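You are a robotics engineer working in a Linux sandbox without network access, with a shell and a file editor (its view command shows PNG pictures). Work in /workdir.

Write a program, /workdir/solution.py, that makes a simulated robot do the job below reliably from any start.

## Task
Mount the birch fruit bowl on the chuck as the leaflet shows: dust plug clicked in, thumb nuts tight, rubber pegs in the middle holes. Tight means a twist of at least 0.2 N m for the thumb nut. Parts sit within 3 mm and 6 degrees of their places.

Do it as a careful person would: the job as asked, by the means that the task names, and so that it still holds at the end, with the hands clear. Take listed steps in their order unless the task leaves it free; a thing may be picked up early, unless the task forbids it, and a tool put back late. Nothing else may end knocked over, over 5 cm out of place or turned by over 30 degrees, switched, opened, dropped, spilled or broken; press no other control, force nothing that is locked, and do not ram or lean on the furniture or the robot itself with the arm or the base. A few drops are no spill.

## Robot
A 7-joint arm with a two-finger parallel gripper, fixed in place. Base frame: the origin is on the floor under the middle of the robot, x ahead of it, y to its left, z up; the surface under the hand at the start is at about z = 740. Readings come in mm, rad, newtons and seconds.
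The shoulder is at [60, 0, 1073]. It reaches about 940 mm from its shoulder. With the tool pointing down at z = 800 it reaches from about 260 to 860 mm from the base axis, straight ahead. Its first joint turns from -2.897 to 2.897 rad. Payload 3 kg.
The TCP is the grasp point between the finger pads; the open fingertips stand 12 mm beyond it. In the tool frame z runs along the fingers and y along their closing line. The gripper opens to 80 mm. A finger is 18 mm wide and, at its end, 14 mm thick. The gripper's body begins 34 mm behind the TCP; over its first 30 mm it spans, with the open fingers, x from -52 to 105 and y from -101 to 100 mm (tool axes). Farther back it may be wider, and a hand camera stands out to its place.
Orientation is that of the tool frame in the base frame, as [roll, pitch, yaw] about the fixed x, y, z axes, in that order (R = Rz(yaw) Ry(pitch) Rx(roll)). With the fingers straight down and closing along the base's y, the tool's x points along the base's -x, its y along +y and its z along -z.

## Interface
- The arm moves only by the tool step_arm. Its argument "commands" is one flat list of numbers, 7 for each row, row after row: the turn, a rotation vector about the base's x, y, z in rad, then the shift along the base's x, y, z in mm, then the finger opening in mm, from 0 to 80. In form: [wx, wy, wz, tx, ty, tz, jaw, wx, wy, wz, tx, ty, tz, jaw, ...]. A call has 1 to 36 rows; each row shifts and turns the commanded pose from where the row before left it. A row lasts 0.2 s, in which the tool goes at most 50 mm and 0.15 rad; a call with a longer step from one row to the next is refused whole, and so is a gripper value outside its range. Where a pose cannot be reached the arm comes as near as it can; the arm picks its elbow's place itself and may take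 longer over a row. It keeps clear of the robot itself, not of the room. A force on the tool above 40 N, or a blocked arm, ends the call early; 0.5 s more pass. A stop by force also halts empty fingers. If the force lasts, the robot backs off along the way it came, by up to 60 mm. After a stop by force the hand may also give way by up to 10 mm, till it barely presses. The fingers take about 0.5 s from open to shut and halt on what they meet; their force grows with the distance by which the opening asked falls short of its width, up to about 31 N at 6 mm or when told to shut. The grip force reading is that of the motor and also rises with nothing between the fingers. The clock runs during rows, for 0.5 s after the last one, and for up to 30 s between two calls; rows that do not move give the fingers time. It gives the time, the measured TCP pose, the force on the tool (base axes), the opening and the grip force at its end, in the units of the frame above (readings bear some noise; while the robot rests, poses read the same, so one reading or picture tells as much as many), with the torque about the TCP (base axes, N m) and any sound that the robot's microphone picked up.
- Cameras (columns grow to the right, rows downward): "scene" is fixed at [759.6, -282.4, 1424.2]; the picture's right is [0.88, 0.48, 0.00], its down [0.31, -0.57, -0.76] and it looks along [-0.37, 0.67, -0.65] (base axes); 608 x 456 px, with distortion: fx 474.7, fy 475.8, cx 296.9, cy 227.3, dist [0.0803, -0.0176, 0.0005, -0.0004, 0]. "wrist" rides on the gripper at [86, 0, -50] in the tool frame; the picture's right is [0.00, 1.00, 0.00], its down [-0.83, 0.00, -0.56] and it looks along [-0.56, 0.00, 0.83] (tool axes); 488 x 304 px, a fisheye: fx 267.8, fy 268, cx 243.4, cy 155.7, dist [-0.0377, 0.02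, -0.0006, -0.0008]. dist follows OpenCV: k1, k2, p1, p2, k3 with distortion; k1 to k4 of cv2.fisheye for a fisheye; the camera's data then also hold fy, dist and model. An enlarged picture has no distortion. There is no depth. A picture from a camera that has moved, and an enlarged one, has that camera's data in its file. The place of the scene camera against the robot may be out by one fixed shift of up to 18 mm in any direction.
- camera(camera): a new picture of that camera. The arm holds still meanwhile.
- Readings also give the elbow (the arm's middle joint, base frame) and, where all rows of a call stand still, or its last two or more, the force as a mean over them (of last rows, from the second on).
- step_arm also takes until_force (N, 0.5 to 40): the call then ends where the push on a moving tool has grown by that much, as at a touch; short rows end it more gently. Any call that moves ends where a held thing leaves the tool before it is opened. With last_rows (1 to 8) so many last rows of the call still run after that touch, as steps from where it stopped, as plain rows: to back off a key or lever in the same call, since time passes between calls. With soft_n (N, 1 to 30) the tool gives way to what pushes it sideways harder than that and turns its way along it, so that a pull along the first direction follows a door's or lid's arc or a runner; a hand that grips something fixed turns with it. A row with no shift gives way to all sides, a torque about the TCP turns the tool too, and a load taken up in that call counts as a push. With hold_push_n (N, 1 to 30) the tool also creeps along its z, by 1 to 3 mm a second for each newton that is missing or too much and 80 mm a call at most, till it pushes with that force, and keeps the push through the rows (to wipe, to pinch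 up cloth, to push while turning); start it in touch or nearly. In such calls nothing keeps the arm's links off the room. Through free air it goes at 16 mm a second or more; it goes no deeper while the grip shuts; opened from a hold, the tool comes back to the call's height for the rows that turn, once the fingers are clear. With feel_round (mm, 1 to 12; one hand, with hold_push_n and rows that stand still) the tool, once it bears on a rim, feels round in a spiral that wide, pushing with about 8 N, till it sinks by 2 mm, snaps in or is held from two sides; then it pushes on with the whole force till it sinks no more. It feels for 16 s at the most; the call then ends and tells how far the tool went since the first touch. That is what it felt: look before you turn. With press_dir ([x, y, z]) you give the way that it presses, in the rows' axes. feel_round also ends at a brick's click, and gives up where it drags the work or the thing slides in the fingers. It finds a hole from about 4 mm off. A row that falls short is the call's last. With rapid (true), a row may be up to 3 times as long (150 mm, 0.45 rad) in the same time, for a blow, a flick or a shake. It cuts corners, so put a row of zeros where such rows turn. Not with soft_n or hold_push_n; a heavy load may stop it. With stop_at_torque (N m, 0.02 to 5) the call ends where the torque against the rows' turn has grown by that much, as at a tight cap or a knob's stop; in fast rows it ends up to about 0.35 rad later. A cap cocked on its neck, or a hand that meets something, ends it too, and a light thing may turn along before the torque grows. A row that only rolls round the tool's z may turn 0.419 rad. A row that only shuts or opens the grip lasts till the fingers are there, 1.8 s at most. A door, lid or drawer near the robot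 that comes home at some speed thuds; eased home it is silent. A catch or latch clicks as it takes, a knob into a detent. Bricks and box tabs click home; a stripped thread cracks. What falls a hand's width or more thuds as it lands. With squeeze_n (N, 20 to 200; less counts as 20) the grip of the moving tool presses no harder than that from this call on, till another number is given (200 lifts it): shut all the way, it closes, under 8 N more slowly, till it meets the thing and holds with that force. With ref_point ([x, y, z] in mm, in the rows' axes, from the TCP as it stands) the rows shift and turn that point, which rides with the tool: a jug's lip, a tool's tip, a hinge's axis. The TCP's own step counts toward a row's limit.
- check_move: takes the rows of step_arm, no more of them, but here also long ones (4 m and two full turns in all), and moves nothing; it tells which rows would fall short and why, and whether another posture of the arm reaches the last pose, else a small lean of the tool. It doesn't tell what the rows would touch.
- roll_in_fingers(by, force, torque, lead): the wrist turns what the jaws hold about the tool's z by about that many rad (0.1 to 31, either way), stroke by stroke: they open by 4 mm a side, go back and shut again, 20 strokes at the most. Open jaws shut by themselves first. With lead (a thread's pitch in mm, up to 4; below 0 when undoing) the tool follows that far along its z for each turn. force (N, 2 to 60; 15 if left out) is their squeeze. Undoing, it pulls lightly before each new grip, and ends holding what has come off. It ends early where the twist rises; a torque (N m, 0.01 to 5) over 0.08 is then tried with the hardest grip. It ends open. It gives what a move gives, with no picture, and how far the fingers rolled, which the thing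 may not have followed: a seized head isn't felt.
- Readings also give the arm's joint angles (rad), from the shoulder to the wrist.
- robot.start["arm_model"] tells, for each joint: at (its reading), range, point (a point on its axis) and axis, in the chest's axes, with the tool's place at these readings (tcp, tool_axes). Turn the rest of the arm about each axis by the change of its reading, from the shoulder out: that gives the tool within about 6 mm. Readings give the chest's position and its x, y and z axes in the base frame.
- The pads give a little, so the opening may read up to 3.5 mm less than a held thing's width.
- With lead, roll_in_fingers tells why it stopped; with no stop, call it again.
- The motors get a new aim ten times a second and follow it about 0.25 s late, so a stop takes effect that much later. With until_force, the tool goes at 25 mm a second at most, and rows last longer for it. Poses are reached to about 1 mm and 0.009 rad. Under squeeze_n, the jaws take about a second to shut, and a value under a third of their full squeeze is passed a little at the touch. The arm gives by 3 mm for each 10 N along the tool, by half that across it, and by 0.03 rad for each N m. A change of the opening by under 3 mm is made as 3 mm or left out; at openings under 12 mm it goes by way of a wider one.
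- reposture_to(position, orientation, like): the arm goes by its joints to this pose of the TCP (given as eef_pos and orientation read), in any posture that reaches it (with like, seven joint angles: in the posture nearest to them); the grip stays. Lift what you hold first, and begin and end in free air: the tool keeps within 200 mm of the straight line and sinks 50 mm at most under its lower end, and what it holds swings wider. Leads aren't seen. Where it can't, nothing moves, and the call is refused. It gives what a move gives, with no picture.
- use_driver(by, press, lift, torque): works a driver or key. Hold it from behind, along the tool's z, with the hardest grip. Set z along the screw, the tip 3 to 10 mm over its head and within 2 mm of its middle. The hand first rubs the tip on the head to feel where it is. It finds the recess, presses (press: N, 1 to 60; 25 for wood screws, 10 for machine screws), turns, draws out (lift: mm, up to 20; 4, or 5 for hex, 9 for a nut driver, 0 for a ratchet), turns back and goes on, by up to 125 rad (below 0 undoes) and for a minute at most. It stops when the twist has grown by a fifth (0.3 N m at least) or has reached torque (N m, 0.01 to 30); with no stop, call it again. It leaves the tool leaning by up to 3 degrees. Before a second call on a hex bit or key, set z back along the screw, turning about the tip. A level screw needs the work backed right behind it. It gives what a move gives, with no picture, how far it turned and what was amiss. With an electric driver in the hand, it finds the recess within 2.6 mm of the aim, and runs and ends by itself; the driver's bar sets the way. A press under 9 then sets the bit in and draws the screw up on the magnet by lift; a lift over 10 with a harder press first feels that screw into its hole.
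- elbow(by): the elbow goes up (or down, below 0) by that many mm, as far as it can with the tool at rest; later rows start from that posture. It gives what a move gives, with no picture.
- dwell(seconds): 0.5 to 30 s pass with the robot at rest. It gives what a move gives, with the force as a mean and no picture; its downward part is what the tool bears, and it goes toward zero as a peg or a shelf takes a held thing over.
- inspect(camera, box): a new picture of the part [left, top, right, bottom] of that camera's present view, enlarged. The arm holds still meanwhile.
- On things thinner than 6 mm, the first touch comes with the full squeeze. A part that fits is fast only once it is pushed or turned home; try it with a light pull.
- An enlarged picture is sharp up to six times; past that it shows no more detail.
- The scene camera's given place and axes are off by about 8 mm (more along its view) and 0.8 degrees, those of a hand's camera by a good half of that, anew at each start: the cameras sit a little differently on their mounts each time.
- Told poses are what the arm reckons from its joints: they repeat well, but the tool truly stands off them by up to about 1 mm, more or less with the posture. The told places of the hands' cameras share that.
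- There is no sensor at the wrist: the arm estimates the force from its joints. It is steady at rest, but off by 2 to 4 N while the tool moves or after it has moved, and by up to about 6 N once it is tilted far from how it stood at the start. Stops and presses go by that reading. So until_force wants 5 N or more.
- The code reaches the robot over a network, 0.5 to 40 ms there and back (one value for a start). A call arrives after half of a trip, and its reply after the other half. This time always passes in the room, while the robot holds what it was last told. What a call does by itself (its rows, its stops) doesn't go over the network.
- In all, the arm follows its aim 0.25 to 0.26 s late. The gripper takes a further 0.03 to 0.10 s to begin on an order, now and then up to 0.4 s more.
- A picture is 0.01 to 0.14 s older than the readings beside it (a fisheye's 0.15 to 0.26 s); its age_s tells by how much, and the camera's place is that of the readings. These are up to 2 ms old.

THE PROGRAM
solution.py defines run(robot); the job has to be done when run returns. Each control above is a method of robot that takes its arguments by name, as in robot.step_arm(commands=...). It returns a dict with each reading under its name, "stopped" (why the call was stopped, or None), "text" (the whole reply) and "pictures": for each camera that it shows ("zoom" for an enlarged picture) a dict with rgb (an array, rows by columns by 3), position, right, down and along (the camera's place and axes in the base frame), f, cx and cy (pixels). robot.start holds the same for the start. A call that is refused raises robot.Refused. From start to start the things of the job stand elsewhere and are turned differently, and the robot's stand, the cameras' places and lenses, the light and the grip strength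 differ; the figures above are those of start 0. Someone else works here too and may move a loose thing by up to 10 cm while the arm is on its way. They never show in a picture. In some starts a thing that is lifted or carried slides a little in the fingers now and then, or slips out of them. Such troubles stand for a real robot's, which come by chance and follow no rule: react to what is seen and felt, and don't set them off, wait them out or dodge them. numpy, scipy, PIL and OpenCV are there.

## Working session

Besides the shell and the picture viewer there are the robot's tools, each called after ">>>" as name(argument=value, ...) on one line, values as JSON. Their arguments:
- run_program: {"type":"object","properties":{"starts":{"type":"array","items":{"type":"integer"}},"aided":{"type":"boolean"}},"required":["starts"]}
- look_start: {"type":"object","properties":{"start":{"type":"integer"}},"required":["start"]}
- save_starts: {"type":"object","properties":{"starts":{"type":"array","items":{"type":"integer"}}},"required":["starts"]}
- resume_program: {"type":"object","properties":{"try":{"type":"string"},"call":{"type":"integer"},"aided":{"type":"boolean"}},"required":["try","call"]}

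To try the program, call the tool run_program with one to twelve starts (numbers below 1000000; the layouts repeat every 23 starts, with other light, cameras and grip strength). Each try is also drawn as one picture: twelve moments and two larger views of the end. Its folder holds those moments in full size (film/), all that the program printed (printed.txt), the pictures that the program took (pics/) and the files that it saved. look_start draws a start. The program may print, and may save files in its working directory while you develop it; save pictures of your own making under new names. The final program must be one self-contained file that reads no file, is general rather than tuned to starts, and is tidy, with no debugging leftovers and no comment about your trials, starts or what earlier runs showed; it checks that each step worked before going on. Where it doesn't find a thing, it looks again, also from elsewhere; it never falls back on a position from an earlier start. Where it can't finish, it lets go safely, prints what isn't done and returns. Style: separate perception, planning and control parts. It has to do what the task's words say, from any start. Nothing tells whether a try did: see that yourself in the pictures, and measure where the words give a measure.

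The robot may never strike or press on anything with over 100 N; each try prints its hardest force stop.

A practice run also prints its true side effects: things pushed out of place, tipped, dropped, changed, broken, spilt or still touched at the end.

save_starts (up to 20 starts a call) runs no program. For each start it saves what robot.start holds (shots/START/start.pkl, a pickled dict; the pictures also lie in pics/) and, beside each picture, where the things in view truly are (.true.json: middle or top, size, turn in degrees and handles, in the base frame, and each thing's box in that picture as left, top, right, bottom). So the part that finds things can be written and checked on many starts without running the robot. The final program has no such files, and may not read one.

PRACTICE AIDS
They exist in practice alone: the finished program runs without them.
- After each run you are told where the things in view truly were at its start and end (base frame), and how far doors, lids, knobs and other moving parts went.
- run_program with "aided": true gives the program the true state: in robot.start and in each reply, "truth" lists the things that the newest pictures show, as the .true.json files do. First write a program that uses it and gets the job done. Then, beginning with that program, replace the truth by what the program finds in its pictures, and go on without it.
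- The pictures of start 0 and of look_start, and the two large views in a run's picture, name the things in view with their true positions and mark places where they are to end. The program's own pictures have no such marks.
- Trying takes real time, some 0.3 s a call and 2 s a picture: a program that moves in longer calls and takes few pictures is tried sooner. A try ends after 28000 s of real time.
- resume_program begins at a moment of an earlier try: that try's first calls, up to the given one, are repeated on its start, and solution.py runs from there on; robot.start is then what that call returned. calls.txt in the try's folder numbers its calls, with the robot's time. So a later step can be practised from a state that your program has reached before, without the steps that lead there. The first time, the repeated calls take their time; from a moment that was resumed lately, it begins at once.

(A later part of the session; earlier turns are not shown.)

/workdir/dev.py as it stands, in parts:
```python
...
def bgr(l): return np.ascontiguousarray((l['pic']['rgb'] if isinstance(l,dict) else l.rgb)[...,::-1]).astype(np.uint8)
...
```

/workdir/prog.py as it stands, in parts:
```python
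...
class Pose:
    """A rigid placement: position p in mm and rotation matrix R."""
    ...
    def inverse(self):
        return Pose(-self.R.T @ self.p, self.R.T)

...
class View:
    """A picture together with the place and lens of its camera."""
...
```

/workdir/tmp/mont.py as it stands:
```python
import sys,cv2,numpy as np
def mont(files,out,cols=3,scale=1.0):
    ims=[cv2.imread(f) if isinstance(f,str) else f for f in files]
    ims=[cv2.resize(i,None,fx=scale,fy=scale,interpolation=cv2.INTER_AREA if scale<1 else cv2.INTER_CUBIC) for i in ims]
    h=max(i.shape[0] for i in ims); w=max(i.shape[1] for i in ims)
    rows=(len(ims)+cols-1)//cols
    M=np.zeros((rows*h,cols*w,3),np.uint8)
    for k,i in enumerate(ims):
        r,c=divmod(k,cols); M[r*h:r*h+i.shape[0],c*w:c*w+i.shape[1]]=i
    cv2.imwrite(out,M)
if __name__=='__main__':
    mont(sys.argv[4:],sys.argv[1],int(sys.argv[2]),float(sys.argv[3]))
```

View /workdir/tmp/a.png

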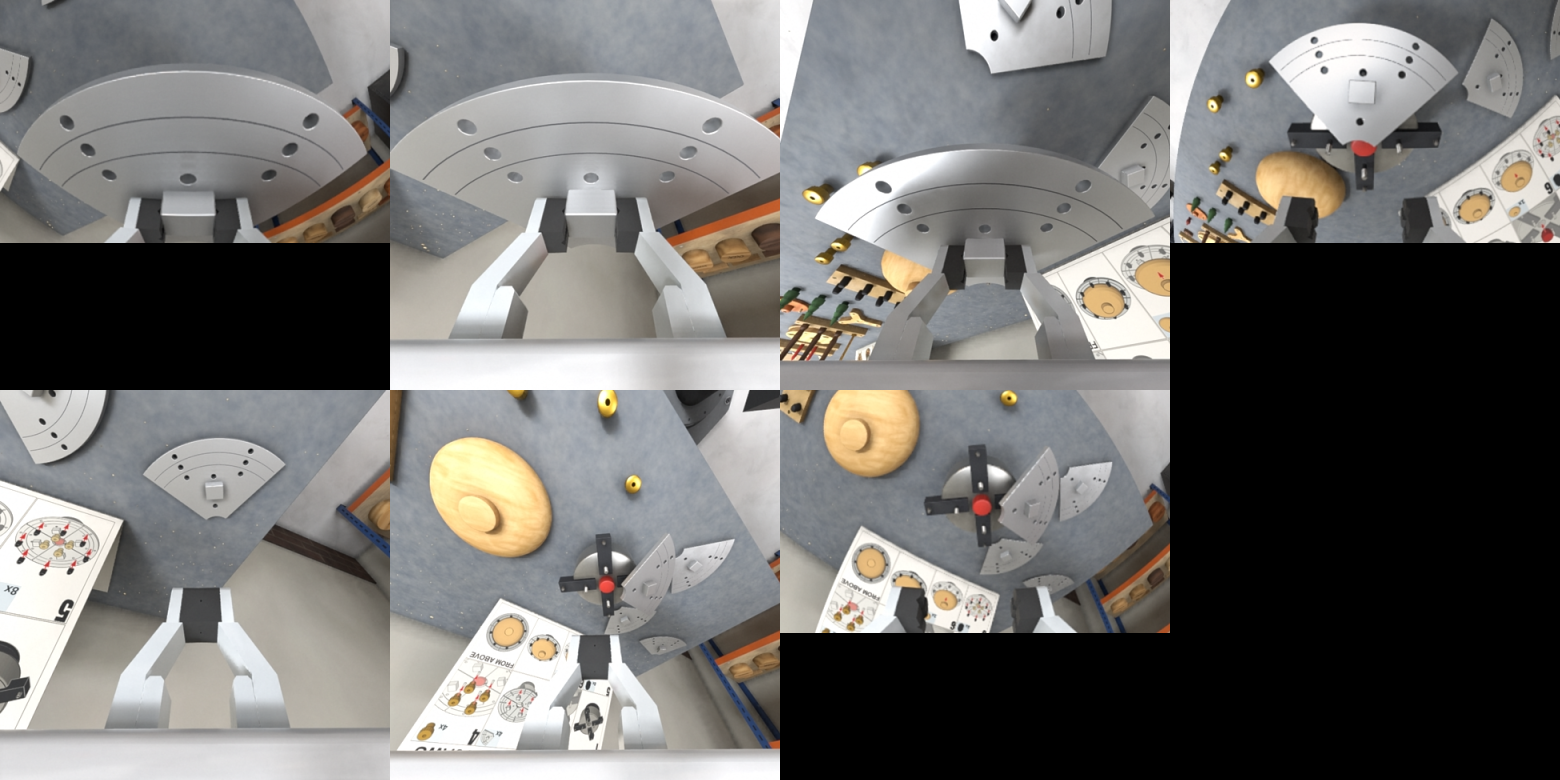

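```bash
cd /workdir && ls -la . src && cat solution.py && cat dev.py && cat tr.sh
```

```text
.:
total 100
drwxr-xr-x  9 agent agent  4096 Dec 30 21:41 .
drwxr-xr-x 22 root  root   4096 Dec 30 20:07 ..
drwxr-xr-x  2 agent agent  4096 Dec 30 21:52 __pycache__
-rw-r--r--  1 agent agent  2884 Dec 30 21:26 an.py
-rwxr-xr-x  1 agent agent   266 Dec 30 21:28 build.sh
-rw-r--r--  1 agent agent  2653 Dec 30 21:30 dev.py
-rw-r--r--  1 agent agent  3222 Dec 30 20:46 devlib.py
-rw-r--r--  1 agent agent  2653 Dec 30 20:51 geo1.py
-rw-r--r--  1 agent agent  1571 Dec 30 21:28 geo2.py
-rw-r--r--  1 agent agent  2763 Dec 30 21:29 geo3.py
-rw-r--r--  1 agent agent  2539 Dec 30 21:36 geo4.py
drwxr-xr-x  2 agent agent  4096 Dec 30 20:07 pics
-rw-r--r--  1 agent agent 20428 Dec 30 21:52 prog.py
drwxr-xr-x 11 agent agent  4096 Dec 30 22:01 runs
drwxr-xr-x 14 agent agent  4096 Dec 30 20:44 shots
-rw-r--r--  1 agent agent  1470 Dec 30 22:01 solution.py
drwxr-xr-x  2 agent agent  4096 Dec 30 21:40 src
drwxr-xr-x  3 agent agent  4096 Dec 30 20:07 start0
drwxr-xr-x  3 agent agent  4096 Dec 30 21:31 tmp
-rwxr-xr-x  1 agent agent   268 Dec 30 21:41 tr.sh

src:
total 44
drwxr-xr-x 2 agent agent  4096 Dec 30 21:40 .
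drwxr-xr-x 9 agent agent  4096 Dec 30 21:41 ..
-rw-r--r-- 1 agent agent   270 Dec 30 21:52 00_head.py
-rw-r--r-- 1 agent agent  2346 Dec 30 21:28 10_base.py
-rw-r--r-- 1 agent agent 10391 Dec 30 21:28 30_view.py
-rw-r--r-- 1 agent agent  2322 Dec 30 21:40 40_parts.py
-rw-r--r-- 1 agent agent   992 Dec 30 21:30 50_plan.py
-rw-r--r-- 1 agent agent  4103 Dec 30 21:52 60_arm.py
import sys; sys.path.insert(0,'/workdir')
from dev import *
rad=np.radians
def down(a,g,hs):
    for h in hs: a.move(g.raised(h),step=8,rest=0)
def run(robot):
    s=Spy(robot); a=Arm(s); a.mount,C=cal0(); a.opening=0
    try:
        a.grip(40); a.move(a.pose.raised(100)); 
        T=C@Pose.level((0,0,0),np.pi)
        s.tag='nut'; P=Pose((368,302,740)); h=rad(45); a.opening=45
        a.move(Pose.tool(P([0,0,200]),h),Pose.tool(P([0,0,85]),h))
        v=a.look(cube(P([0,0,13]),25)); f=fit_shape(v,NUT,P,[5,5,0,0,0,0],4); s.note(f.pose.p,f.support); P=f.pose
        a.move(Pose.tool(P([0,0,45]),h),rest=0); a.move(Pose.tool(P([0,0,27]),h),step=10,until_force=8)
        a.grip(0); G=a.pose.inverse()@P; s.note('G',G.p)
        a.move(a.pose.raised(150)); 
        g=Pose.tool(T([38,0,23+27]),h); a.move(g.raised(40),g.raised(15)); s.tag='held nut'
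        v=a.look(cube(a.pose([0,0,25]),22)); f=fit_shape(v,NUT,a.pose@G,[2,2,2,.05,.05,0],2); s.note('inhand',(a.pose.inverse()@f.pose).p,f.pose.lean,f.support)
        down(a,g,(8,3)); a.shift((0,0,-20),step=1.5,until_force=7); a.wait(3); a.look(cube(a.pose([0,0,20]),22))
        a.wait(3,hold_push_n=6,feel_round=3); a.look(cube(a.pose([0,0,20]),22))
        for k in range(4):
            a.reading=s.roll_in_fingers(by=31,force=15,torque=0.3,lead=1.0); print(a.reading['text'])
            a.look(cube(a.pose([0,0,20]),22))
            if 'no stop' not in a.reading['text'] and k>0: break
    finally: s.save()
import sys, pickle, numpy as np
sys.path.insert(0,'/workdir')
from prog import *
np.set_printoptions(suppress=True,linewidth=200,precision=2)
STD=('t','eef_pos','orientation','contact_force','wrist_torque','width','grip_force','joint angles','stopped','text','truth','pictures','elbow','chest position','chest axes','arm_model',"joints allow a turn about the tool's z of")
class Spy:
    def __init__(s,robot,verbose=True):
        s.r=robot; s.start=robot.start; s.Refused=robot.Refused; s.log=[]; s.tag=''; s.last=robot.start; s.n=0; s.f=open('trace.txt','w'); s.truth=robot.start.get('truth')
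    def __getattr__(s,name):
        def call(**k):
            r=getattr(s.r,name)(**k); s.n+=1
            if 'truth' in r: s.truth=r['truth']
            if 'eef_pos' in r:
                s.last=r
                o={a:b for a,b in k.items() if a!='commands'}
                if 'commands' in k:
                    c=np.reshape(k['commands'],(-1,7)); o=f"{len(c)}r d={c[:,3:6].sum(0).round(1).tolist()} j={c[-1,6]:.0f} {o or ''}"
                ex=[l for l in r['text'].split('\n') if l.split(':')[0] not in STD]
                print(s.n,name,o,'-> t',r['t'],r['eef_pos'],r['orientation'],'F',r['contact_force'],'T',r['wrist_torque'],'w',r['width'],r['grip_force'],'q7',r['joint angles'][6],ex or '',file=s.f,flush=True)
            else: print(s.n,name,k if name!='check_move' else r['text'],file=s.f,flush=True)
            for n,p in r.get('pictures',{}).items():
                s.log.append(dict(n=s.n,tag=s.tag,pic=p,cam=k.get('camera'),st={a:s.last[a] for a in STD[:8]},truth=r.get('truth')))
            return r
        return call
    def note(s,*a): print('#',*a,file=s.f,flush=True)
    def save(s): pickle.dump(s.log,open('log.pkl','wb'))
def cal0():
    p,R,cp,cy=pickle.load(open('/workdir/tmp/cal0.pkl','rb')); return Pose(p,R),Pose.level(cp,cy)
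def cube(c,h): return np.array(c,float)+np.array(list(itertools.product((-h,h),repeat=3)))
def side(v,c,xr,zr,res,grid=5):
    c=np.array(c,float); d=unit((c-v.camera.p)*[1,1,0]); e=np.cross(d,UP)
    X,Z=np.meshgrid(np.arange(xr[0],xr[1],res),np.arange(zr[1],zr[0],-res))
    im=v.sample(v.rgb,v.project(c+X[...,None]*e+Z[...,None]*UP))[...,::-1].astype(np.uint8).copy()
    for x in np.arange(np.ceil(xr[0]/grid)*grid,xr[1],grid):
        for z in np.arange(np.ceil(zr[0]/grid)*grid,zr[1],grid): cv2.circle(im,(int(round((x-xr[0])/res)),int(round((zr[1]-z)/res))),1 if x and z else 2,(0,255,0),-1)
    return im
def bgr(l): return np.ascontiguousarray((l['pic']['rgb'] if isinstance(l,dict) else l.rgb)[...,::-1]).astype(np.uint8)
sys.path.insert(0,'/workdir/tmp')
from mont import mont
#!/bin/bash
# usage: tr.sh [run] ; compact trace
R=${1:-$(ls -d runs/* | tail -1)}
grep -v ' inspect \| camera ' $R/trace.txt | sed -e 's/step_arm //; s/the force on the tool changed by as much as was asked[^"]*/FORCE/; s/, /,/g; s/ q7 [-0-9.]*//' | cut -c1-${W:-230}
```

```bash
cd /workdir && cat src/00_head.py src/10_base.py src/30_view.py
```

```text
"""Mounts the fruit bowl in the chuck's button jaws, in the order of the leaflet."""

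import collections
import copy
import itertools

import cv2
import numpy as np
from scipy.spatial.transform import Rotation

FAINTEST_EDGE = 2.5

WRIST_MIDDLE = 0.9
WRIST_PLAY = 0.013
# ============================================================================
# Geometry
# ============================================================================

UP = np.array([0.0, 0.0, 1.0])
FINGERS_DOWN = np.diag([-1.0, 1.0, -1.0])


def wrap(angle, period=2 * np.pi):
    return (angle + period / 2) % period - period / 2


def unit(vector):
    return vector / np.maximum(np.linalg.norm(vector, axis=-1, keepdims=True), 1e-9)


def turn(rotvec):
    return Rotation.from_rotvec(rotvec).as_matrix()


def polar(radius, angle, z=0.0):
    radius, angle, z = np.broadcast_arrays(radius, angle, z)
    return np.stack([radius * np.cos(angle), radius * np.sin(angle), z], axis=-1).astype(float)


def bearing(vector):
    return float(np.arctan2(vector[1], vector[0]))


def apart(a, b):
    """Level distance between points."""
    return np.linalg.norm((np.asarray(a) - np.asarray(b))[..., :2], axis=-1)


class Pose:
    """A rigid placement: position p in mm and rotation matrix R."""

    def __init__(self, p=(0.0, 0.0, 0.0), R=np.eye(3)):
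        self.p, self.R = np.array(p, float), np.array(R, float)

    @classmethod
    def level(cls, p, yaw=0.0):
        return cls(p, turn(UP * yaw))

    @classmethod
    def tool(cls, p, heading, pitch=0.0):
        """Fingers down, the camera looking along heading; pitch tips its view downward."""
        return cls(p, turn(UP * heading) @ turn([0.0, pitch, 0.0]) @ FINGERS_DOWN)

    def __matmul__(self, other):
        return Pose(self.p + self.R @ other.p, self.R @ other.R)

    def __call__(self, points):
        return np.asarray(points, float) @ self.R.T + self.p

    def inverse(self):
        return Pose(-self.R.T @ self.p, self.R.T)

    def moved(self, shift, rotvec=(0.0, 0.0, 0.0)):
        """Shifted, and turned about its own origin, both in the outer axes."""
        return Pose(self.p + shift, turn(rotvec) @ self.R)

    def raised(self, height):
        return Pose(self.p + UP * height, self.R)

    def turn_to(self, other):
        return Rotation.from_matrix(other.R @ self.R.T).as_rotvec()

    @property
    def yaw(self):
        return bearing(self.R[:, 0])

    @property
    def heading(self):
        return wrap(bearing(self.R[:, 1]) - np.pi / 2)

    @property
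    def lean(self):
        return float(np.arccos(np.clip(self.R[2, 2], -1.0, 1.0)))

# ============================================================================
# Perception: pictures and outline fitting
# ============================================================================

class View:
    """A picture together with the place and lens of its camera."""

    def __init__(self, picture, mount=Pose()):
        self.rgb = np.asarray(picture["rgb"], np.float32)
        axes = np.column_stack([picture["right"], picture["down"], picture["along"]])
        self.told = Pose(picture["position"], Rotation.from_matrix(axes).as_matrix())
        self.camera = self.told @ mount
        self.focal = np.array([picture["f"], picture.get("fy", picture["f"])], float)
        self.centre = np.array([picture["cx"], picture["cy"]], float)
        self.model = picture.get("model")
        self.dist = np.array(picture.get("dist", ()), float)
        self.signals = {}

    def remounted(self, mount):
        view = copy.copy(self)
        view.camera = self.told @ mount
        return view

    def _fisheye_gain(self, angle):
        return np.polyval([*self.dist[::-1], 1.0], angle ** 2)

    def project(self, points):
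        local = (np.asarray(points, float) - self.camera.p) @ self.camera.R
        if self.model == "fisheye":
            angle = np.arctan2(np.linalg.norm(local[..., :2], axis=-1, keepdims=True), local[..., 2:])
            angle = np.minimum(angle, 1.6)
            flat = unit(local[..., :2]) * angle * self._fisheye_gain(angle)
        else:
            flat = local[..., :2] / np.maximum(local[..., 2:], 1e-3)
            if self.model is not None:
                k1, k2, p1, p2, k3 = self.dist
                x, y = flat[..., 0], flat[..., 1]
                r2 = np.minimum(x * x + y * y, 1.2)
                gain = 1 + r2 * (k1 + r2 * (k2 + r2 * k3))
                flat = np.stack([x * gain + 2 * p1 * x * y + p2 * (r2 + 2 * x * x),
                                 y * gain + 2 * p2 * x * y + p1 * (r2 + 2 * y * y)], axis=-1)
        return np.clip(flat * self.focal + self.centre, -1e4, 1e4)

    def sees(self, pixels, margin=2.0):
        size = np.array(self.rgb.shape[1::-1])
        return np.all((pixels >= margin) & (pixels <= size - 1 - margin), axis=-1)

    def mm_per_pixel(self, points):
        offset = np.asarray(points, float) - self.camera.p
        if self.model == "fisheye":
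            return np.linalg.norm(offset, axis=-1) / self.focal[0]
        return np.maximum(offset @ self.camera.R[:, 2], 1.0) / self.focal[0]

    def signal(self, weights):
        """A slightly smoothed mix of the colour channels."""
        if weights not in self.signals:
            self.signals[weights] = cv2.GaussianBlur(self.rgb @ np.float32(weights), (0, 0), 0.8)
        return self.signals[weights]

    def sample(self, image, pixels):
        pixels = np.asarray(pixels, np.float32)
        grid = pixels if pixels.ndim == 3 else pixels[None]
        values = cv2.remap(image, grid[..., 0], grid[..., 1], cv2.INTER_LINEAR,
                           borderMode=cv2.BORDER_REPLICATE)
        return values if pixels.ndim == 3 else values[0]


class Shape:
    """What a part looks like: a union of convex solids, and level rims.

    The part stands out from its surroundings in the colour mix `signal`. Of
    the solids' outline only the stretch between the heights `span` is used.
    Each rim is a closed, anticlockwise loop of points with a sign: +1 if the
    signal is higher inside it, -1 if it is lower.
    """

    def __init__(self, signal, solids=(), rims=(), span=(-np.inf, np.inf), spacing=1.0):
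        self.signal, self.solids, self.rims = signal, solids, rims
        self.span, self.spacing = span, spacing

    def hulls(self, view, pose):
        return [cv2.convexHull(view.project(pose(solid)).astype(np.float32)) for solid in self.solids]

    def outline(self, view, pose):
        """Points of the part's visible edges, and the picture direction in which the signal falls."""
        points, normals = [np.zeros((0, 3))], [np.zeros((0, 2))]
        hulls = self.hulls(view, pose)
        for index, solid in enumerate(self.solids):
            order = cv2.convexHull(view.project(pose(solid)).astype(np.float32), returnPoints=False)
            loop, normal = self._along(view, pose, solid[order.ravel()])
            keep = (loop[:, 2] >= self.span[0]) & (loop[:, 2] <= self.span[1])
            keep &= ~covered(view.project(pose(loop)) + normal, hulls[:index] + hulls[index + 1:])
            points.append(loop[keep])
            normals.append(normal[keep])
        for rim, sign in self.rims:
            loop, normal = self._along(view, pose, rim)
            keep = ~covered(view.project(pose(loop)), [] if self.span[0] < np.inf else hulls)
            points.append(loop[keep])
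            normals.append(sign * normal[keep])
        return np.concatenate(points), np.concatenate(normals)

    def _along(self, view, pose, corners):
        """Evenly spaced points of a closed loop, with outward normals in the picture."""
        ring = np.vstack([corners, corners[:1]])
        length = np.r_[0.0, np.cumsum(np.linalg.norm(np.diff(ring, axis=0), axis=1))]
        marks = np.arange(self.spacing / 2, length[-1], self.spacing)

        def at(distance):
            return np.column_stack([np.interp(distance % length[-1], length, axis) for axis in ring.T])

        tangent = unit(view.project(pose(at(marks + 0.3))) - view.project(pose(at(marks - 0.3))))
        area = cv2.contourArea(view.project(pose(corners)).astype(np.float32), True)
        return at(marks), np.sign(area) * np.column_stack([tangent[:, 1], -tangent[:, 0]])


def covered(pixels, hulls):
    """Which pixels lie inside any of the convex polygons."""
    hidden = np.zeros(len(pixels), bool)
    for hull in hulls:
        corners = hull.reshape(-1, 2)
        sides = np.roll(corners, -1, axis=0) - corners
        offset = pixels[:, None] - corners
        cross = sides[:, 0] * offset[..., 1] - sides[:, 1] * offset[..., 0]
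        hidden |= np.all(cross >= 0, axis=1) | np.all(cross <= 0, axis=1)
    return hidden


class Edges:
    """Where the edges of a shape are found in one view, searched for `reach` mm about a pose."""

    def __init__(self, view, shape, pose, reach, blockers=()):
        points, normals = shape.outline(view, pose)
        pixels = view.project(pose(points))
        hulls = [cv2.convexHull(view.project(solid).astype(np.float32)) for solid in blockers]
        usable = view.sees(pixels, 4.0) & ~covered(pixels, hulls)
        self.view, self.shown = view, float(usable.sum()) / max(len(usable), 1)
        self.expected = int(usable.sum())
        points, normals, pixels = points[usable], normals[usable], pixels[usable]
        scale = view.mm_per_pixel(pose(points))
        found, offset = np.zeros(len(points), bool), np.zeros(len(points))
        if len(points):
            found, offset = self._steepest(view.signal(shape.signal), pixels, normals,
                                           max(reach / np.median(scale), 2.0))
        self.points, self.normals, self.scale = points[found], normals[found], scale[found]
        self.pixels = (pixels + offset[:, None] * normals)[found]

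    def _steepest(self, image, pixels, normals, reach):
        steps = np.arange(-np.ceil(reach) - 1.5, np.ceil(reach) + 1.6, 0.5)
        along = np.column_stack([-normals[:, 1], normals[:, 0]])
        line = pixels[:, None] + steps[None, :, None] * normals[:, None]
        profile = np.mean([self.view.sample(image, line + side * along[:, None]) for side in (-1, 0, 1)], axis=0)
        fall = profile[:, :-2] - profile[:, 2:]
        peak = (fall[:, 1:-1] >= fall[:, :-2]) & (fall[:, 1:-1] > fall[:, 2:])
        merit = np.where(peak, fall[:, 1:-1], 0.0) * (1 - 0.4 * (steps[2:-2] / steps[-1]) ** 2)
        best, rows = merit.argmax(axis=1), np.arange(len(pixels))
        left, top, right = (fall[rows, best + k] for k in range(3))
        nudge = 0.25 * (left - right) / np.minimum(left - 2 * top + right, -1e-6)
        return merit[rows, best] > FAINTEST_EDGE, steps[best + 2] + np.clip(nudge, -0.25, 0.25)

    def misfit(self, pose, view=None):
        """Distance in mm between each edge found and the shape's edge at this pose."""
        pixels = (view or self.view).project(pose(self.points))
        return np.sum((pixels - self.pixels) * self.normals, axis=1) * self.scale

    def support(self, pose):
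        """The share of the edges in view that lie where this pose has them."""
        close = np.abs(self.misfit(pose)) < np.maximum(0.35, 0.9 * self.scale)
        return float(close.sum()) / max(self.expected, 12)


def robust_solve(misfit, spread, tolerance, start=None):
    """Gauss-Newton that discounts outliers; `spread` is each parameter's likely size."""
    spread = np.asarray(spread, float)
    x = np.zeros(len(spread)) if start is None else np.array(start, float)
    for _ in range(6):
        residual = misfit(x)
        slopes = np.column_stack([(misfit(x + 1e-3 * step) - residual) * 1e3 for step in np.diag(spread)])
        weight = 1 / (tolerance ** 2 + residual ** 2) * tolerance ** 2 / (tolerance ** 2 + residual ** 2) / 4
        normal = slopes.T @ (slopes * weight[:, None]) + np.eye(len(x))
        change = -np.linalg.solve(normal, slopes.T @ (weight * residual) + x / spread)
        x += change * spread
        if np.abs(slopes @ change).max(initial=0.0) < 0.01:
            break
    return x


Fit = collections.namedtuple("Fit", "pose support shown")


def fit_shape(view, shape, guess, spread, reach, blockers=()):
    """Refines a pose. `spread` gives the likely shift along and turn about the guess's x, y and z."""
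    spread = np.asarray(spread, float)
    free = np.flatnonzero(spread)

    def placed(x):
        change = np.zeros(6)
        change[free] = x
        return guess @ Pose(change[:3], turn(change[3:]))

    x = np.zeros(len(free))
    for width in [*np.geomspace(max(reach, 0.8), 0.8, 2 + int(reach > 1.5) + int(reach > 4) * 2), 0.6]:
        edges = Edges(view, shape, placed(x), width, blockers)
        if len(edges.points) < 8:
            return Fit(guess, 0.0, edges.shown)
        tolerance = max(0.4 * width, 0.5 * np.median(edges.scale))
        x = robust_solve(lambda x: edges.misfit(placed(x)), spread[free], tolerance, x)
    return Fit(placed(x), edges.support(placed(x)), edges.shown)
```

```bash
cd /workdir && cat src/40_parts.py src/50_plan.py src/60_arm.py
```

```text
# ============================================================================
# Perception: the parts of the kit (mm; z = 0 where a part rests)
# ============================================================================

def ring(radius, z, centre=(0.0, 0.0), count=48):
    return polar(radius, np.arange(count) * 2 * np.pi / count, z) + [centre[0], centre[1], 0.0]


def lathe(*profile, count=48):
    return np.concatenate([ring(radius, z, count=count) for radius, z in profile])


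def box(xs, ys, zs):
    return np.array(list(itertools.product(xs, ys, zs)), float)


def sector(inner, outer, z, inset=1.0):
    def arc(radius, count):
        half = np.pi / 4 - np.arcsin(inset / radius)
        return polar(radius, np.linspace(-half, half, count), z)
    return np.vstack([arc(outer, 40), arc(inner, 10)[::-1]])


BRIGHT, DARK = (0.33, 0.34, 0.33), (-0.5, -0.4, -0.1)
RED, YELLOW = (1.0, -0.7, -0.3), (0.7, 0.3, -1.0)

JAW_HEIGHT = 82.0           # top of the jaws over the table; the chuck's z = 0
BORE_TOP = -4.0
STUD_RADIUS, STUD_TOP = 38.0, 23.0
PLATE_TOP, PLATE_RADIUS = 8.0, 126.6
LUG = np.array([64.8, 0.0, 21.0])
PEG_RING = 103.9
QUARTERS = np.arange(4) * np.pi / 2
PLATE_HOLES = np.vstack([[STUD_RADIUS, 0, 0], [81.3, 0, 0],
                         *(polar([88.8, PEG_RING, 118.0], side * np.pi / 8) for side in (-1, 1))])

CHUCK = Shape(DARK, [Pose.level((0, 0, 0), a)(box((20.15, 88.15), (-11.95, 11.95), (BORE_TOP, 0))) for a in QUARTERS],
              span=(-0.01, 1.0), spacing=1.5)
PLUG = Shape(RED, [lathe((10.0, 0), (10.0, 8.4)), lathe((13.25, 8.4), (14.1, 9.2), (14.1, 24.4), (13.75, 25.2), (12.95, 25.6))],
             spacing=0.7)
NUT = Shape(YELLOW, [lathe((8.0, 0), (8.0, 14.1)), lathe((12.8, 14.1), (12.8, 24.1), (12.1, 24.8), (10.8, 25.4))],
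            spacing=0.7)
PEG = Shape(DARK, [lathe((8.55, 0), (8.55, 13.1), (6.45, 18.65), (5.85, 19.25))], spacing=0.5)
BOWL = Shape(YELLOW, [lathe((94.7, 0), (94.8, 4), (93.9, 10), (91.8, 17), (86.9, 25), (80, 33), (69, 40), (53, 46), count=96),
                      lathe((25, 45), (25, 64))], spacing=2.5)
PLATE = Shape(BRIGHT, rims=[(ring(3.1, PLATE_TOP, hole, 24), -1) for hole in PLATE_HOLES]
              + [(sector(21.0, PLATE_RADIUS, PLATE_TOP), 1)], spacing=1.0)
LUG_SOLID = box((55.4, 74.2), (-10.5, 10.5), (PLATE_TOP, LUG[2]))

# ============================================================================
# Planning
# ============================================================================

def wrist_angle(pose):
    """The tool's heading against its bearing from the base, on the branch that the wrist can reach."""
    return wrap(pose.heading - bearing(pose.p) - WRIST_MIDDLE) + WRIST_MIDDLE


def between(start, goal, step):
    """Poses along the straight line to the goal; the wrist turns the way round that its range allows."""
    swing = wrist_angle(goal) - wrist_angle(start) + wrap(bearing(goal.p) - bearing(start.p))
    tip = Rotation.from_matrix(turn(-UP * swing) @ goal.R @ start.R.T).as_rotvec()
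    count = int(max(1, np.ceil(np.linalg.norm(goal.p - start.p) / step),
                    np.ceil((abs(swing) + np.linalg.norm(tip)) / 0.14)))
    return [Pose(start.p + (goal.p - start.p) * t, turn(UP * swing * t) @ turn(tip * t) @ start.R)
            for t in np.arange(1, count + 1) / count]

# ============================================================================
# Control: the arm, its gripper and its cameras
# ============================================================================

class Arm:
    """Moves the tool by measured poses and keeps the latest readings."""

    def __init__(self, robot):
        self.robot = robot
        self.reading = robot.start
        self.opening = 80.0
        self.mount = Pose()
        self.at_rest = True
        self.asked = self.pose

    @property
    def pose(self):
        return Pose(self.reading["eef_pos"], Rotation.from_euler("xyz", self.reading["orientation"]).as_matrix())

    @property
    def width(self):
        return self.reading["width"]

    @property
    def force(self):
        return np.array(self.reading.get("mean force", self.reading["contact_force"]), float)

    def run(self, steps, **options):
        """Runs rows of (turn, shift). Returns why they ended early, or None."""
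        rows = [[*map(float, step), float(self.opening)] for step in steps]
        for first in range(0, len(rows), 36):
            self.reading = self.robot.step_arm(commands=sum(rows[first:first + 36], []), **options)
            self.at_rest = not np.any(rows[-1][:6])
            if "out of reach" in self.reading["text"]:
                return "out of reach"
            if self.reading["stopped"]:
                return self.reading["stopped"]
        return None

    def move(self, *goals, step=40.0, rest=1, **options):
        """Goes through the poses on straight lines, `step` mm a row."""
        poses = [self.pose]
        if np.linalg.norm(poses[0].turn_to(self.asked)) < WRIST_PLAY:
            poses = [Pose(poses[0].p, self.asked.R)]
        for goal in goals:
            poses += between(poses[-1], goal, step)
        self.asked = poses[-1]
        steps = [np.r_[a.turn_to(b), b.p - a.p] for a, b in zip(poses, poses[1:])]
        return self.run(steps + [np.zeros(6)] * rest, **options)

    def shift(self, offset, step=40.0, rest=0, **options):
        count = max(1, int(np.ceil(np.linalg.norm(offset) / step)))
        return self.run([np.r_[0, 0, 0, np.asarray(offset, float) / count]] * count + [np.zeros(6)] * rest, **options)

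    def wait(self, rows=2, **options):
        return self.run([np.zeros(6)] * rows, **options)

    def grip(self, opening, **options):
        self.opening = opening
        self.wait(2, **options)

    def look(self, points=None):
        """A picture from the hand, enlarged to hold the points if any are given."""
        if not self.at_rest:
            self.wait(1)
        if points is None:
            return View(self.robot.camera(camera="wrist")["pictures"]["wrist"], self.mount)
        return View(self.robot.inspect(camera="wrist", box=self.box_round(points))["pictures"]["zoom"], self.mount)

    def box_round(self, points):
        view = self.preview()
        pixels, size = view.project(points), np.array(view.rgb.shape[1::-1])
        low, high = np.clip(pixels.min(axis=0), 0, size), np.clip(pixels.max(axis=0), 0, size)
        half = np.maximum(high - low, 60) / 2
        middle = np.clip((low + high) / 2, half, size - half)
        return [int(round(v)) for v in (*(middle - half), *(middle + half))]

    def preview(self):
        """The hand camera's present place and lens, without taking a picture."""
        view = View(self.robot.start["pictures"]["wrist"])
        view.camera = self.pose @ self.lens
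        return view

    @property
    def lens(self):
        """The hand camera's pose in the tool frame."""
        start = self.robot.start
        tool = Pose(start["eef_pos"], Rotation.from_euler("xyz", start["orientation"]).as_matrix())
        return tool.inverse() @ View(start["pictures"]["wrist"]).told @ self.mount

    def aimed_at(self, point, heading, distance, pitch=0.0):
        """The tool pose that has the point in the middle of the hand camera's picture."""
        pose = Pose.tool((0, 0, 0), heading, pitch)
        return Pose(np.asarray(point, float) - (pose @ self.lens)([0.0, 0.0, distance]), pose.R)
```

```bash
cd /workdir && python - <<'E'
s=open('src/60_arm.py').read()
s=s.replace("""        self.asked = self.pose

    @property
    def pose""","""        self.asked = self.pose
        self.first_view = View(robot.camera(camera="wrist")["pictures"]["wrist"])
        self.told_lens = self.pose.inverse() @ self.first_view.told

    @property
    def pose""")
s=s.replace("""View(self.robot.start["pictures"]["wrist"])
        view.camera""","""copy.copy(self.first_view)
        view.camera""")
s=s.replace("""        start = self.robot.start
        tool = Pose(start["eef_pos"], Rotation.from_euler("xyz", start["orientation"]).as_matrix())
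        return tool.inverse() @ View(start["pictures"]["wrist"]).told @ self.mount""","""        return self.told_lens @ self.mount""")
open('src/60_arm.py','w').write(s)
E
./build.sh; cat build.sh; tail -5 runs/009_start0/calls.txt
```

```text
#!/bin/bash
cd /workdir; first=1; : > prog.py
for f in src/*.py; do [ $first = 1 ] || echo >> prog.py; first=0; cat $f >> prog.py; done
python3 - <<'P'
s=open('/workdir/prog.py').read().rstrip()+'\n'; open('/workdir/prog.py','w').write(s)
P
python3 -c "import prog"
47 49.6 s step_arm
48 54.7 s step_arm
49 55.8 s step_arm
50 72.9 s step_arm
51 74.0 s step_arm
```

>>> resume_program(try="009_start0", call=49)

```text
start 0: the program ran to its end; ended at 202 s after 22 calls; force stops 0; side effects: none; picture: runs/011_start0/film.png
truly, at the start (base frame, mm): jaw plate middle [215.0, 478.0, 750.0], turned 142.0 degrees; jaw plate middle [372.0, 646.0, 750.0], turned 118.0 degrees; jaw plate middle [245.0, 802.0, 750.0], turned -105.0 degrees; jaw plate middle [80.0, 637.0, 750.0], turned -83.0 degrees; rubber peg middle [643.0, 127.0, 761.0], turned -45.0 degrees; rubber peg middle [676.0, 95.0, 761.0], turned -45.0 degrees; rubber peg middle [679.0, 163.0, 761.0], turned -45.0 degrees; rubber peg middle [711.0, 130.0, 761.0], turned -45.0 degrees; rubber peg middle [714.0, 198.0, 761.0], turned -45.0 degrees; rubber peg middle [747.0, 165.0, 761.0], turned -45.0 degrees; rubber peg middle [750.0, 233.0, 761.0], turned -45.0 degrees; rubber peg middle [782.0, 201.0, 761.0], turned -45.0 degrees; birch fruit bowl middle [607.0, 319.0, 772.0], turned -24.0 degrees; dust plug middle [306.0, 394.0, 753.0], turned -93.0 degrees; thumb nut middle [368.0, 302.0, 752.0], turned -28.0 degrees; thumb nut middle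 [405.0, 209.0, 752.0], turned -158.0 degrees
truly, at the end (base frame, mm): jaw plate middle [215.0, 478.0, 750.0], turned 142.0 degrees; jaw plate middle [372.0, 646.0, 750.0], turned 118.0 degrees; jaw plate middle [353.0, 453.0, 832.0], turned -180.0 degrees; rubber peg middle [643.0, 127.0, 761.0], turned -45.0 degrees; rubber peg middle [676.0, 95.0, 761.0], turned -45.0 degrees; rubber peg middle [679.0, 163.0, 761.0], turned -45.0 degrees; rubber peg middle [711.0, 130.0, 761.0], turned -45.0 degrees; rubber peg middle [714.0, 198.0, 761.0], turned -45.0 degrees; rubber peg middle [747.0, 165.0, 761.0], turned -45.0 degrees; rubber peg middle [750.0, 233.0, 761.0], turned -45.0 degrees; rubber peg middle [782.0, 201.0, 761.0], turned -45.0 degrees; birch fruit bowl middle [607.0, 319.0, 772.0], turned -24.0 degrees; dust plug middle [424.0, 453.0, 820.0], turned -93.0 degrees; thumb nut middle [386.0, 453.0, 843.0], turned -163.0 degrees; thumb nut middle [405.0, 209.0, 752.0], turned -158.0 degrees; thumb nut middle [516.0, 184.0, 752.0], turned -83.0 degrees
t: 141.0
eef_pos: [386.3, 452.7, 861.5]
orientation: [-3.133, -0.004, 1.657]
contact_force: [-2.0, -0.6, 0.6]
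mean force: [-2.0, -0.55, 0.6]
wrist_torque: [0.07, -0.29, -0.06]
width: 38.8
grip_force: 0.1
joint angles: [1.686, 0.482, -0.733, 2.168, 0.534, 0.679, 2.065]
elbow: [91.9, 205.9, 1325.2]
chest position: [0.1, -0.1, 1073.0]
chest axes: [[1.0, 0.0, 0.0], [0.0, 1.0, 0.0], [0.0, 0.0, 1.0]]
fingers rolled: 17.977
strokes: 7
t: 202.3
eef_pos: [386.3, 453.5, 859.1]
orientation: [-3.127, -0.007, 1.648]
contact_force: [-2.7, -0.1, 1.0]
mean force: [-2.58, -0.15, 1.03]
wrist_torque: [0.08, -0.3, -0.03]
width: 38.8
grip_force: 0.1
joint angles: [1.679, 0.487, -0.728, 2.162, 0.546, 0.681, 2.063]
elbow: [92.9, 207.2, 1323.1]
chest position: [0.1, -0.1, 1073.0]
chest axes: [[1.0, 0.0, 0.0], [0.0, 1.0, 0.0], [0.0, 0.0, 1.0]]
fingers rolled: 15.708
strokes: 6
```

```bash
cd /workdir && W=400 ./tr.sh; python - <<'E'
from dev import *
L=pickle.load(open('runs/011_start0/log.pkl','rb'))
print([(l['n'],l['tag']) for l in L])
cv2.imwrite('tmp/m.png',mont([cv2.resize(bgr(l),(400,400)) for l in L[1:]],3))
E
```

```text
2 2r d=[0.0,0.0,0.0] j=40  -> t 56.9 [360.4,452.5,843.8] [-3.135,-0.014,-3.138] F [-3.3,-1.6,1.9] T [0.12,-0.38,0.05] w 39.9 0.1 ['mean force: [-3.18,-1.61,1.5]']
3 4r d=[0.0,0.0,100.0] j=40  -> t 58.2 [360.2,451.9,942.9] [-3.135,-0.014,-3.138] F [0.0,-1.6,0.5] T [0.13,-0.01,-0.02] w 39.9 0.2 
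4 10r d=[7.8,-149.9,-117.9] j=45  -> t 60.7 [367.2,302.1,825.6] [3.138,0.0,-2.356] F [-1.9,-0.4,1.3] T [0.12,-0.29,-0.06] w 44.8 0.1 
# [367.57 302.82 740.  ] 0.961038961038961
6 2r d=[0.4,0.7,-40.6] j=45  -> t 61.7 [368.4,302.9,785.4] [3.138,0.0,-2.354] F [-1.7,-0.3,0.3] T [0.05,-0.24,0.03] w 44.8 0.0 
7 3r d=[-0.8,-0.1,-18.4] j=45 {'until_force': 8} -> t 63.1 [367.5,302.7,766.6] [3.138,0.002,-2.356] F [-2.3,-1.0,0.9] T [0.11,-0.26,0.15] w 44.8 0.0 
8 2r d=[0.0,0.0,0.0] j=0  -> t 64.7 [367.5,302.8,766.6] [3.138,0.002,-2.356] F [-2.3,-1.0,0.9] T [0.13,-0.26,0.15] w 24.3 30.5 ['mean force: [-2.36,-1.08,0.96]']
# G [-0.01 -0.13 26.6 ]
9 5r d=[0.0,0.0,150.0] j=0  -> t 66.2 [368.2,303.3,916.3] [3.138,0.002,-2.356] F [-2.2,-0.9,1.1] T [-0.01,-0.34,-0.16] w 24.3 31.0 
10 6r d=[17.1,149.5,-29.3] j=0  -> t 67.9 [384.5,452.9,887.2] [3.138,0.002,-2.354] F [-3.1,-0.8,0.4] T [0.15,-0.36,0.07] w 24.3 31.4 
# inhand [-0.12  0.51 25.87] 0.00992585636785544 0.8685714285714285
12 1r d=[0.8,-0.1,-7.2] j=0  -> t 68.7 [385.6,452.4,879.7] [3.138,0.001,-2.356] F [-2.4,-0.4,0.3] T [0.08,-0.33,0.05] w 24.3 31.3 
13 1r d=[-0.3,0.4,-4.7] j=0  -> t 69.3 [384.9,453.3,875.5] [3.138,0.001,-2.356] F [-1.6,-0.4,0.1] T [0.13,-0.34,-0.01] w 24.3 30.6 
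14 14r d=[0.0,0.0,-20.0] j=0 {'until_force': 7} -> t 72.0 [386.2,452.4,862.6] [3.138,0.001,-2.356] F [-0.8,-1.2,1.1] T [0.0,-0.27,0.01] w 24.3 31.2 ["stopped in row 11: FORCE"]
15 3r d=[0.0,0.0,0.0] j=0  -> t 73.1 [386.2,452.4,862.6] [3.14,0.001,-2.356] F [-0.1,-3.0,1.3] T [-0.02,-0.29,0.04] w 24.3 31.3 ['mean force: [-0.25,-2.69,1.26]']
17 3r d=[0.0,0.0,0.0] j=0 {'hold_push_n': 6,'feel_round': 3} -> t 77.8 [386.2,452.4,862.6] [3.14,0.0,-2.356] F [-0.7,-1.2,0.9] T [-0.03,-0.22,0.0] w 24.3 30.3 ['mean force: [-0.51,-1.72,6.22]','the tool went since the first touch: [0.0,0.0,0.0]','stopped in row 3: it sank and bears again,or is held from two sides; the commanded pose is now the measured one']
19 roll_in_fingers {'by': 31,'force': 15,'torque': 0.3,'lead': 1.0} -> t 141.0 [386.3,452.7,861.5] [-3.133,-0.004,1.657] F [-2.0,-0.6,0.6] T [0.07,-0.29,-0.06] w 38.8 0.1 ['mean force: [-2.0,-0.55,0.6]','fingers rolled: 17.977','strokes: 7']
21 roll_in_fingers {'by': 31,'force': 15,'torque': 0.3,'lead': 1.0} -> t 202.3 [386.3,453.5,859.1] [-3.127,-0.007,1.648] F [-2.7,-0.1,1.0] T [0.08,-0.3,-0.03] w 38.8 0.1 ['mean force: [-2.58,-0.15,1.03]','fingers rolled: 15.708','strokes: 6']
[(1, ''), (5, 'nut'), (11, 'held nut'), (16, 'held nut'), (18, 'held nut'), (20, 'held nut'), (22, 'held nut')]Traceback (most recent call last):
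  File "<stdin>", line 4, in <module>
  File "/workdir/tmp/mont.py", line 10, in mont
    cv2.imwrite(out,M)
    ~~~~~~~~~~~^^^^^^^
cv2.error: OpenCV(4.12.0) :-1: error: (-5:Bad argument) in function 'imwrite'
> Overload resolution failed:
>  - Expected 'filename' to be a str or path-like object
>  - Expected 'filename' to be a str or path-like object
```

View /workdir/tmp/m.png

```text
The path /workdir/tmp/m.png does not exist. Please provide a valid path.
```

```bash
cd /workdir && cat tmp/mont.py; python - <<'E'
from dev import *
L=pickle.load(open('runs/011_start0/log.pkl','rb'))
mont([cv2.resize(bgr(l),(400,400)) for l in L[1:]],3,'tmp/m.png')
E
ls runs/011_start0; tail -4 runs/011_start0/calls.txt
```

```text
import sys,cv2,numpy as np
def mont(files,out,cols=3,scale=1.0):
    ims=[cv2.imread(f) if isinstance(f,str) else f for f in files]
    ims=[cv2.resize(i,None,fx=scale,fy=scale,interpolation=cv2.INTER_AREA if scale<1 else cv2.INTER_CUBIC) for i in ims]
    h=max(i.shape[0] for i in ims); w=max(i.shape[1] for i in ims)
    rows=(len(ims)+cols-1)//cols
    M=np.zeros((rows*h,cols*w,3),np.uint8)
    for k,i in enumerate(ims):
        r,c=divmod(k,cols); M[r*h:r*h+i.shape[0],c*w:c*w+i.shape[1]]=i
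    cv2.imwrite(out,M)
if __name__=='__main__':
    mont(sys.argv[4:],sys.argv[1],int(sys.argv[2]),float(sys.argv[3]))
calls.txt
film
film.png
log.pkl
pics
printed.txt
solution.py
trace.txt
68 141.0 s roll_in_fingers
69 141.0 s inspect
70 202.3 s roll_in_fingers
71 202.3 s inspectTraceback (most recent call last):
  File "<stdin>", line 3, in <module>
  File "/workdir/tmp/mont.py", line 6, in mont
    rows=(len(ims)+cols-1)//cols
          ~~~~~~~~^~~~~
TypeError: unsupported operand type(s) for +: 'int' and 'str'
```

```bash
cd /workdir && python - <<'E'
from dev import *
L=pickle.load(open('runs/011_start0/log.pkl','rb'))
mont([cv2.resize(bgr(l),(400,400)) for l in L[1:]],'tmp/m.png',3)
E
```

```text
(no output)
```

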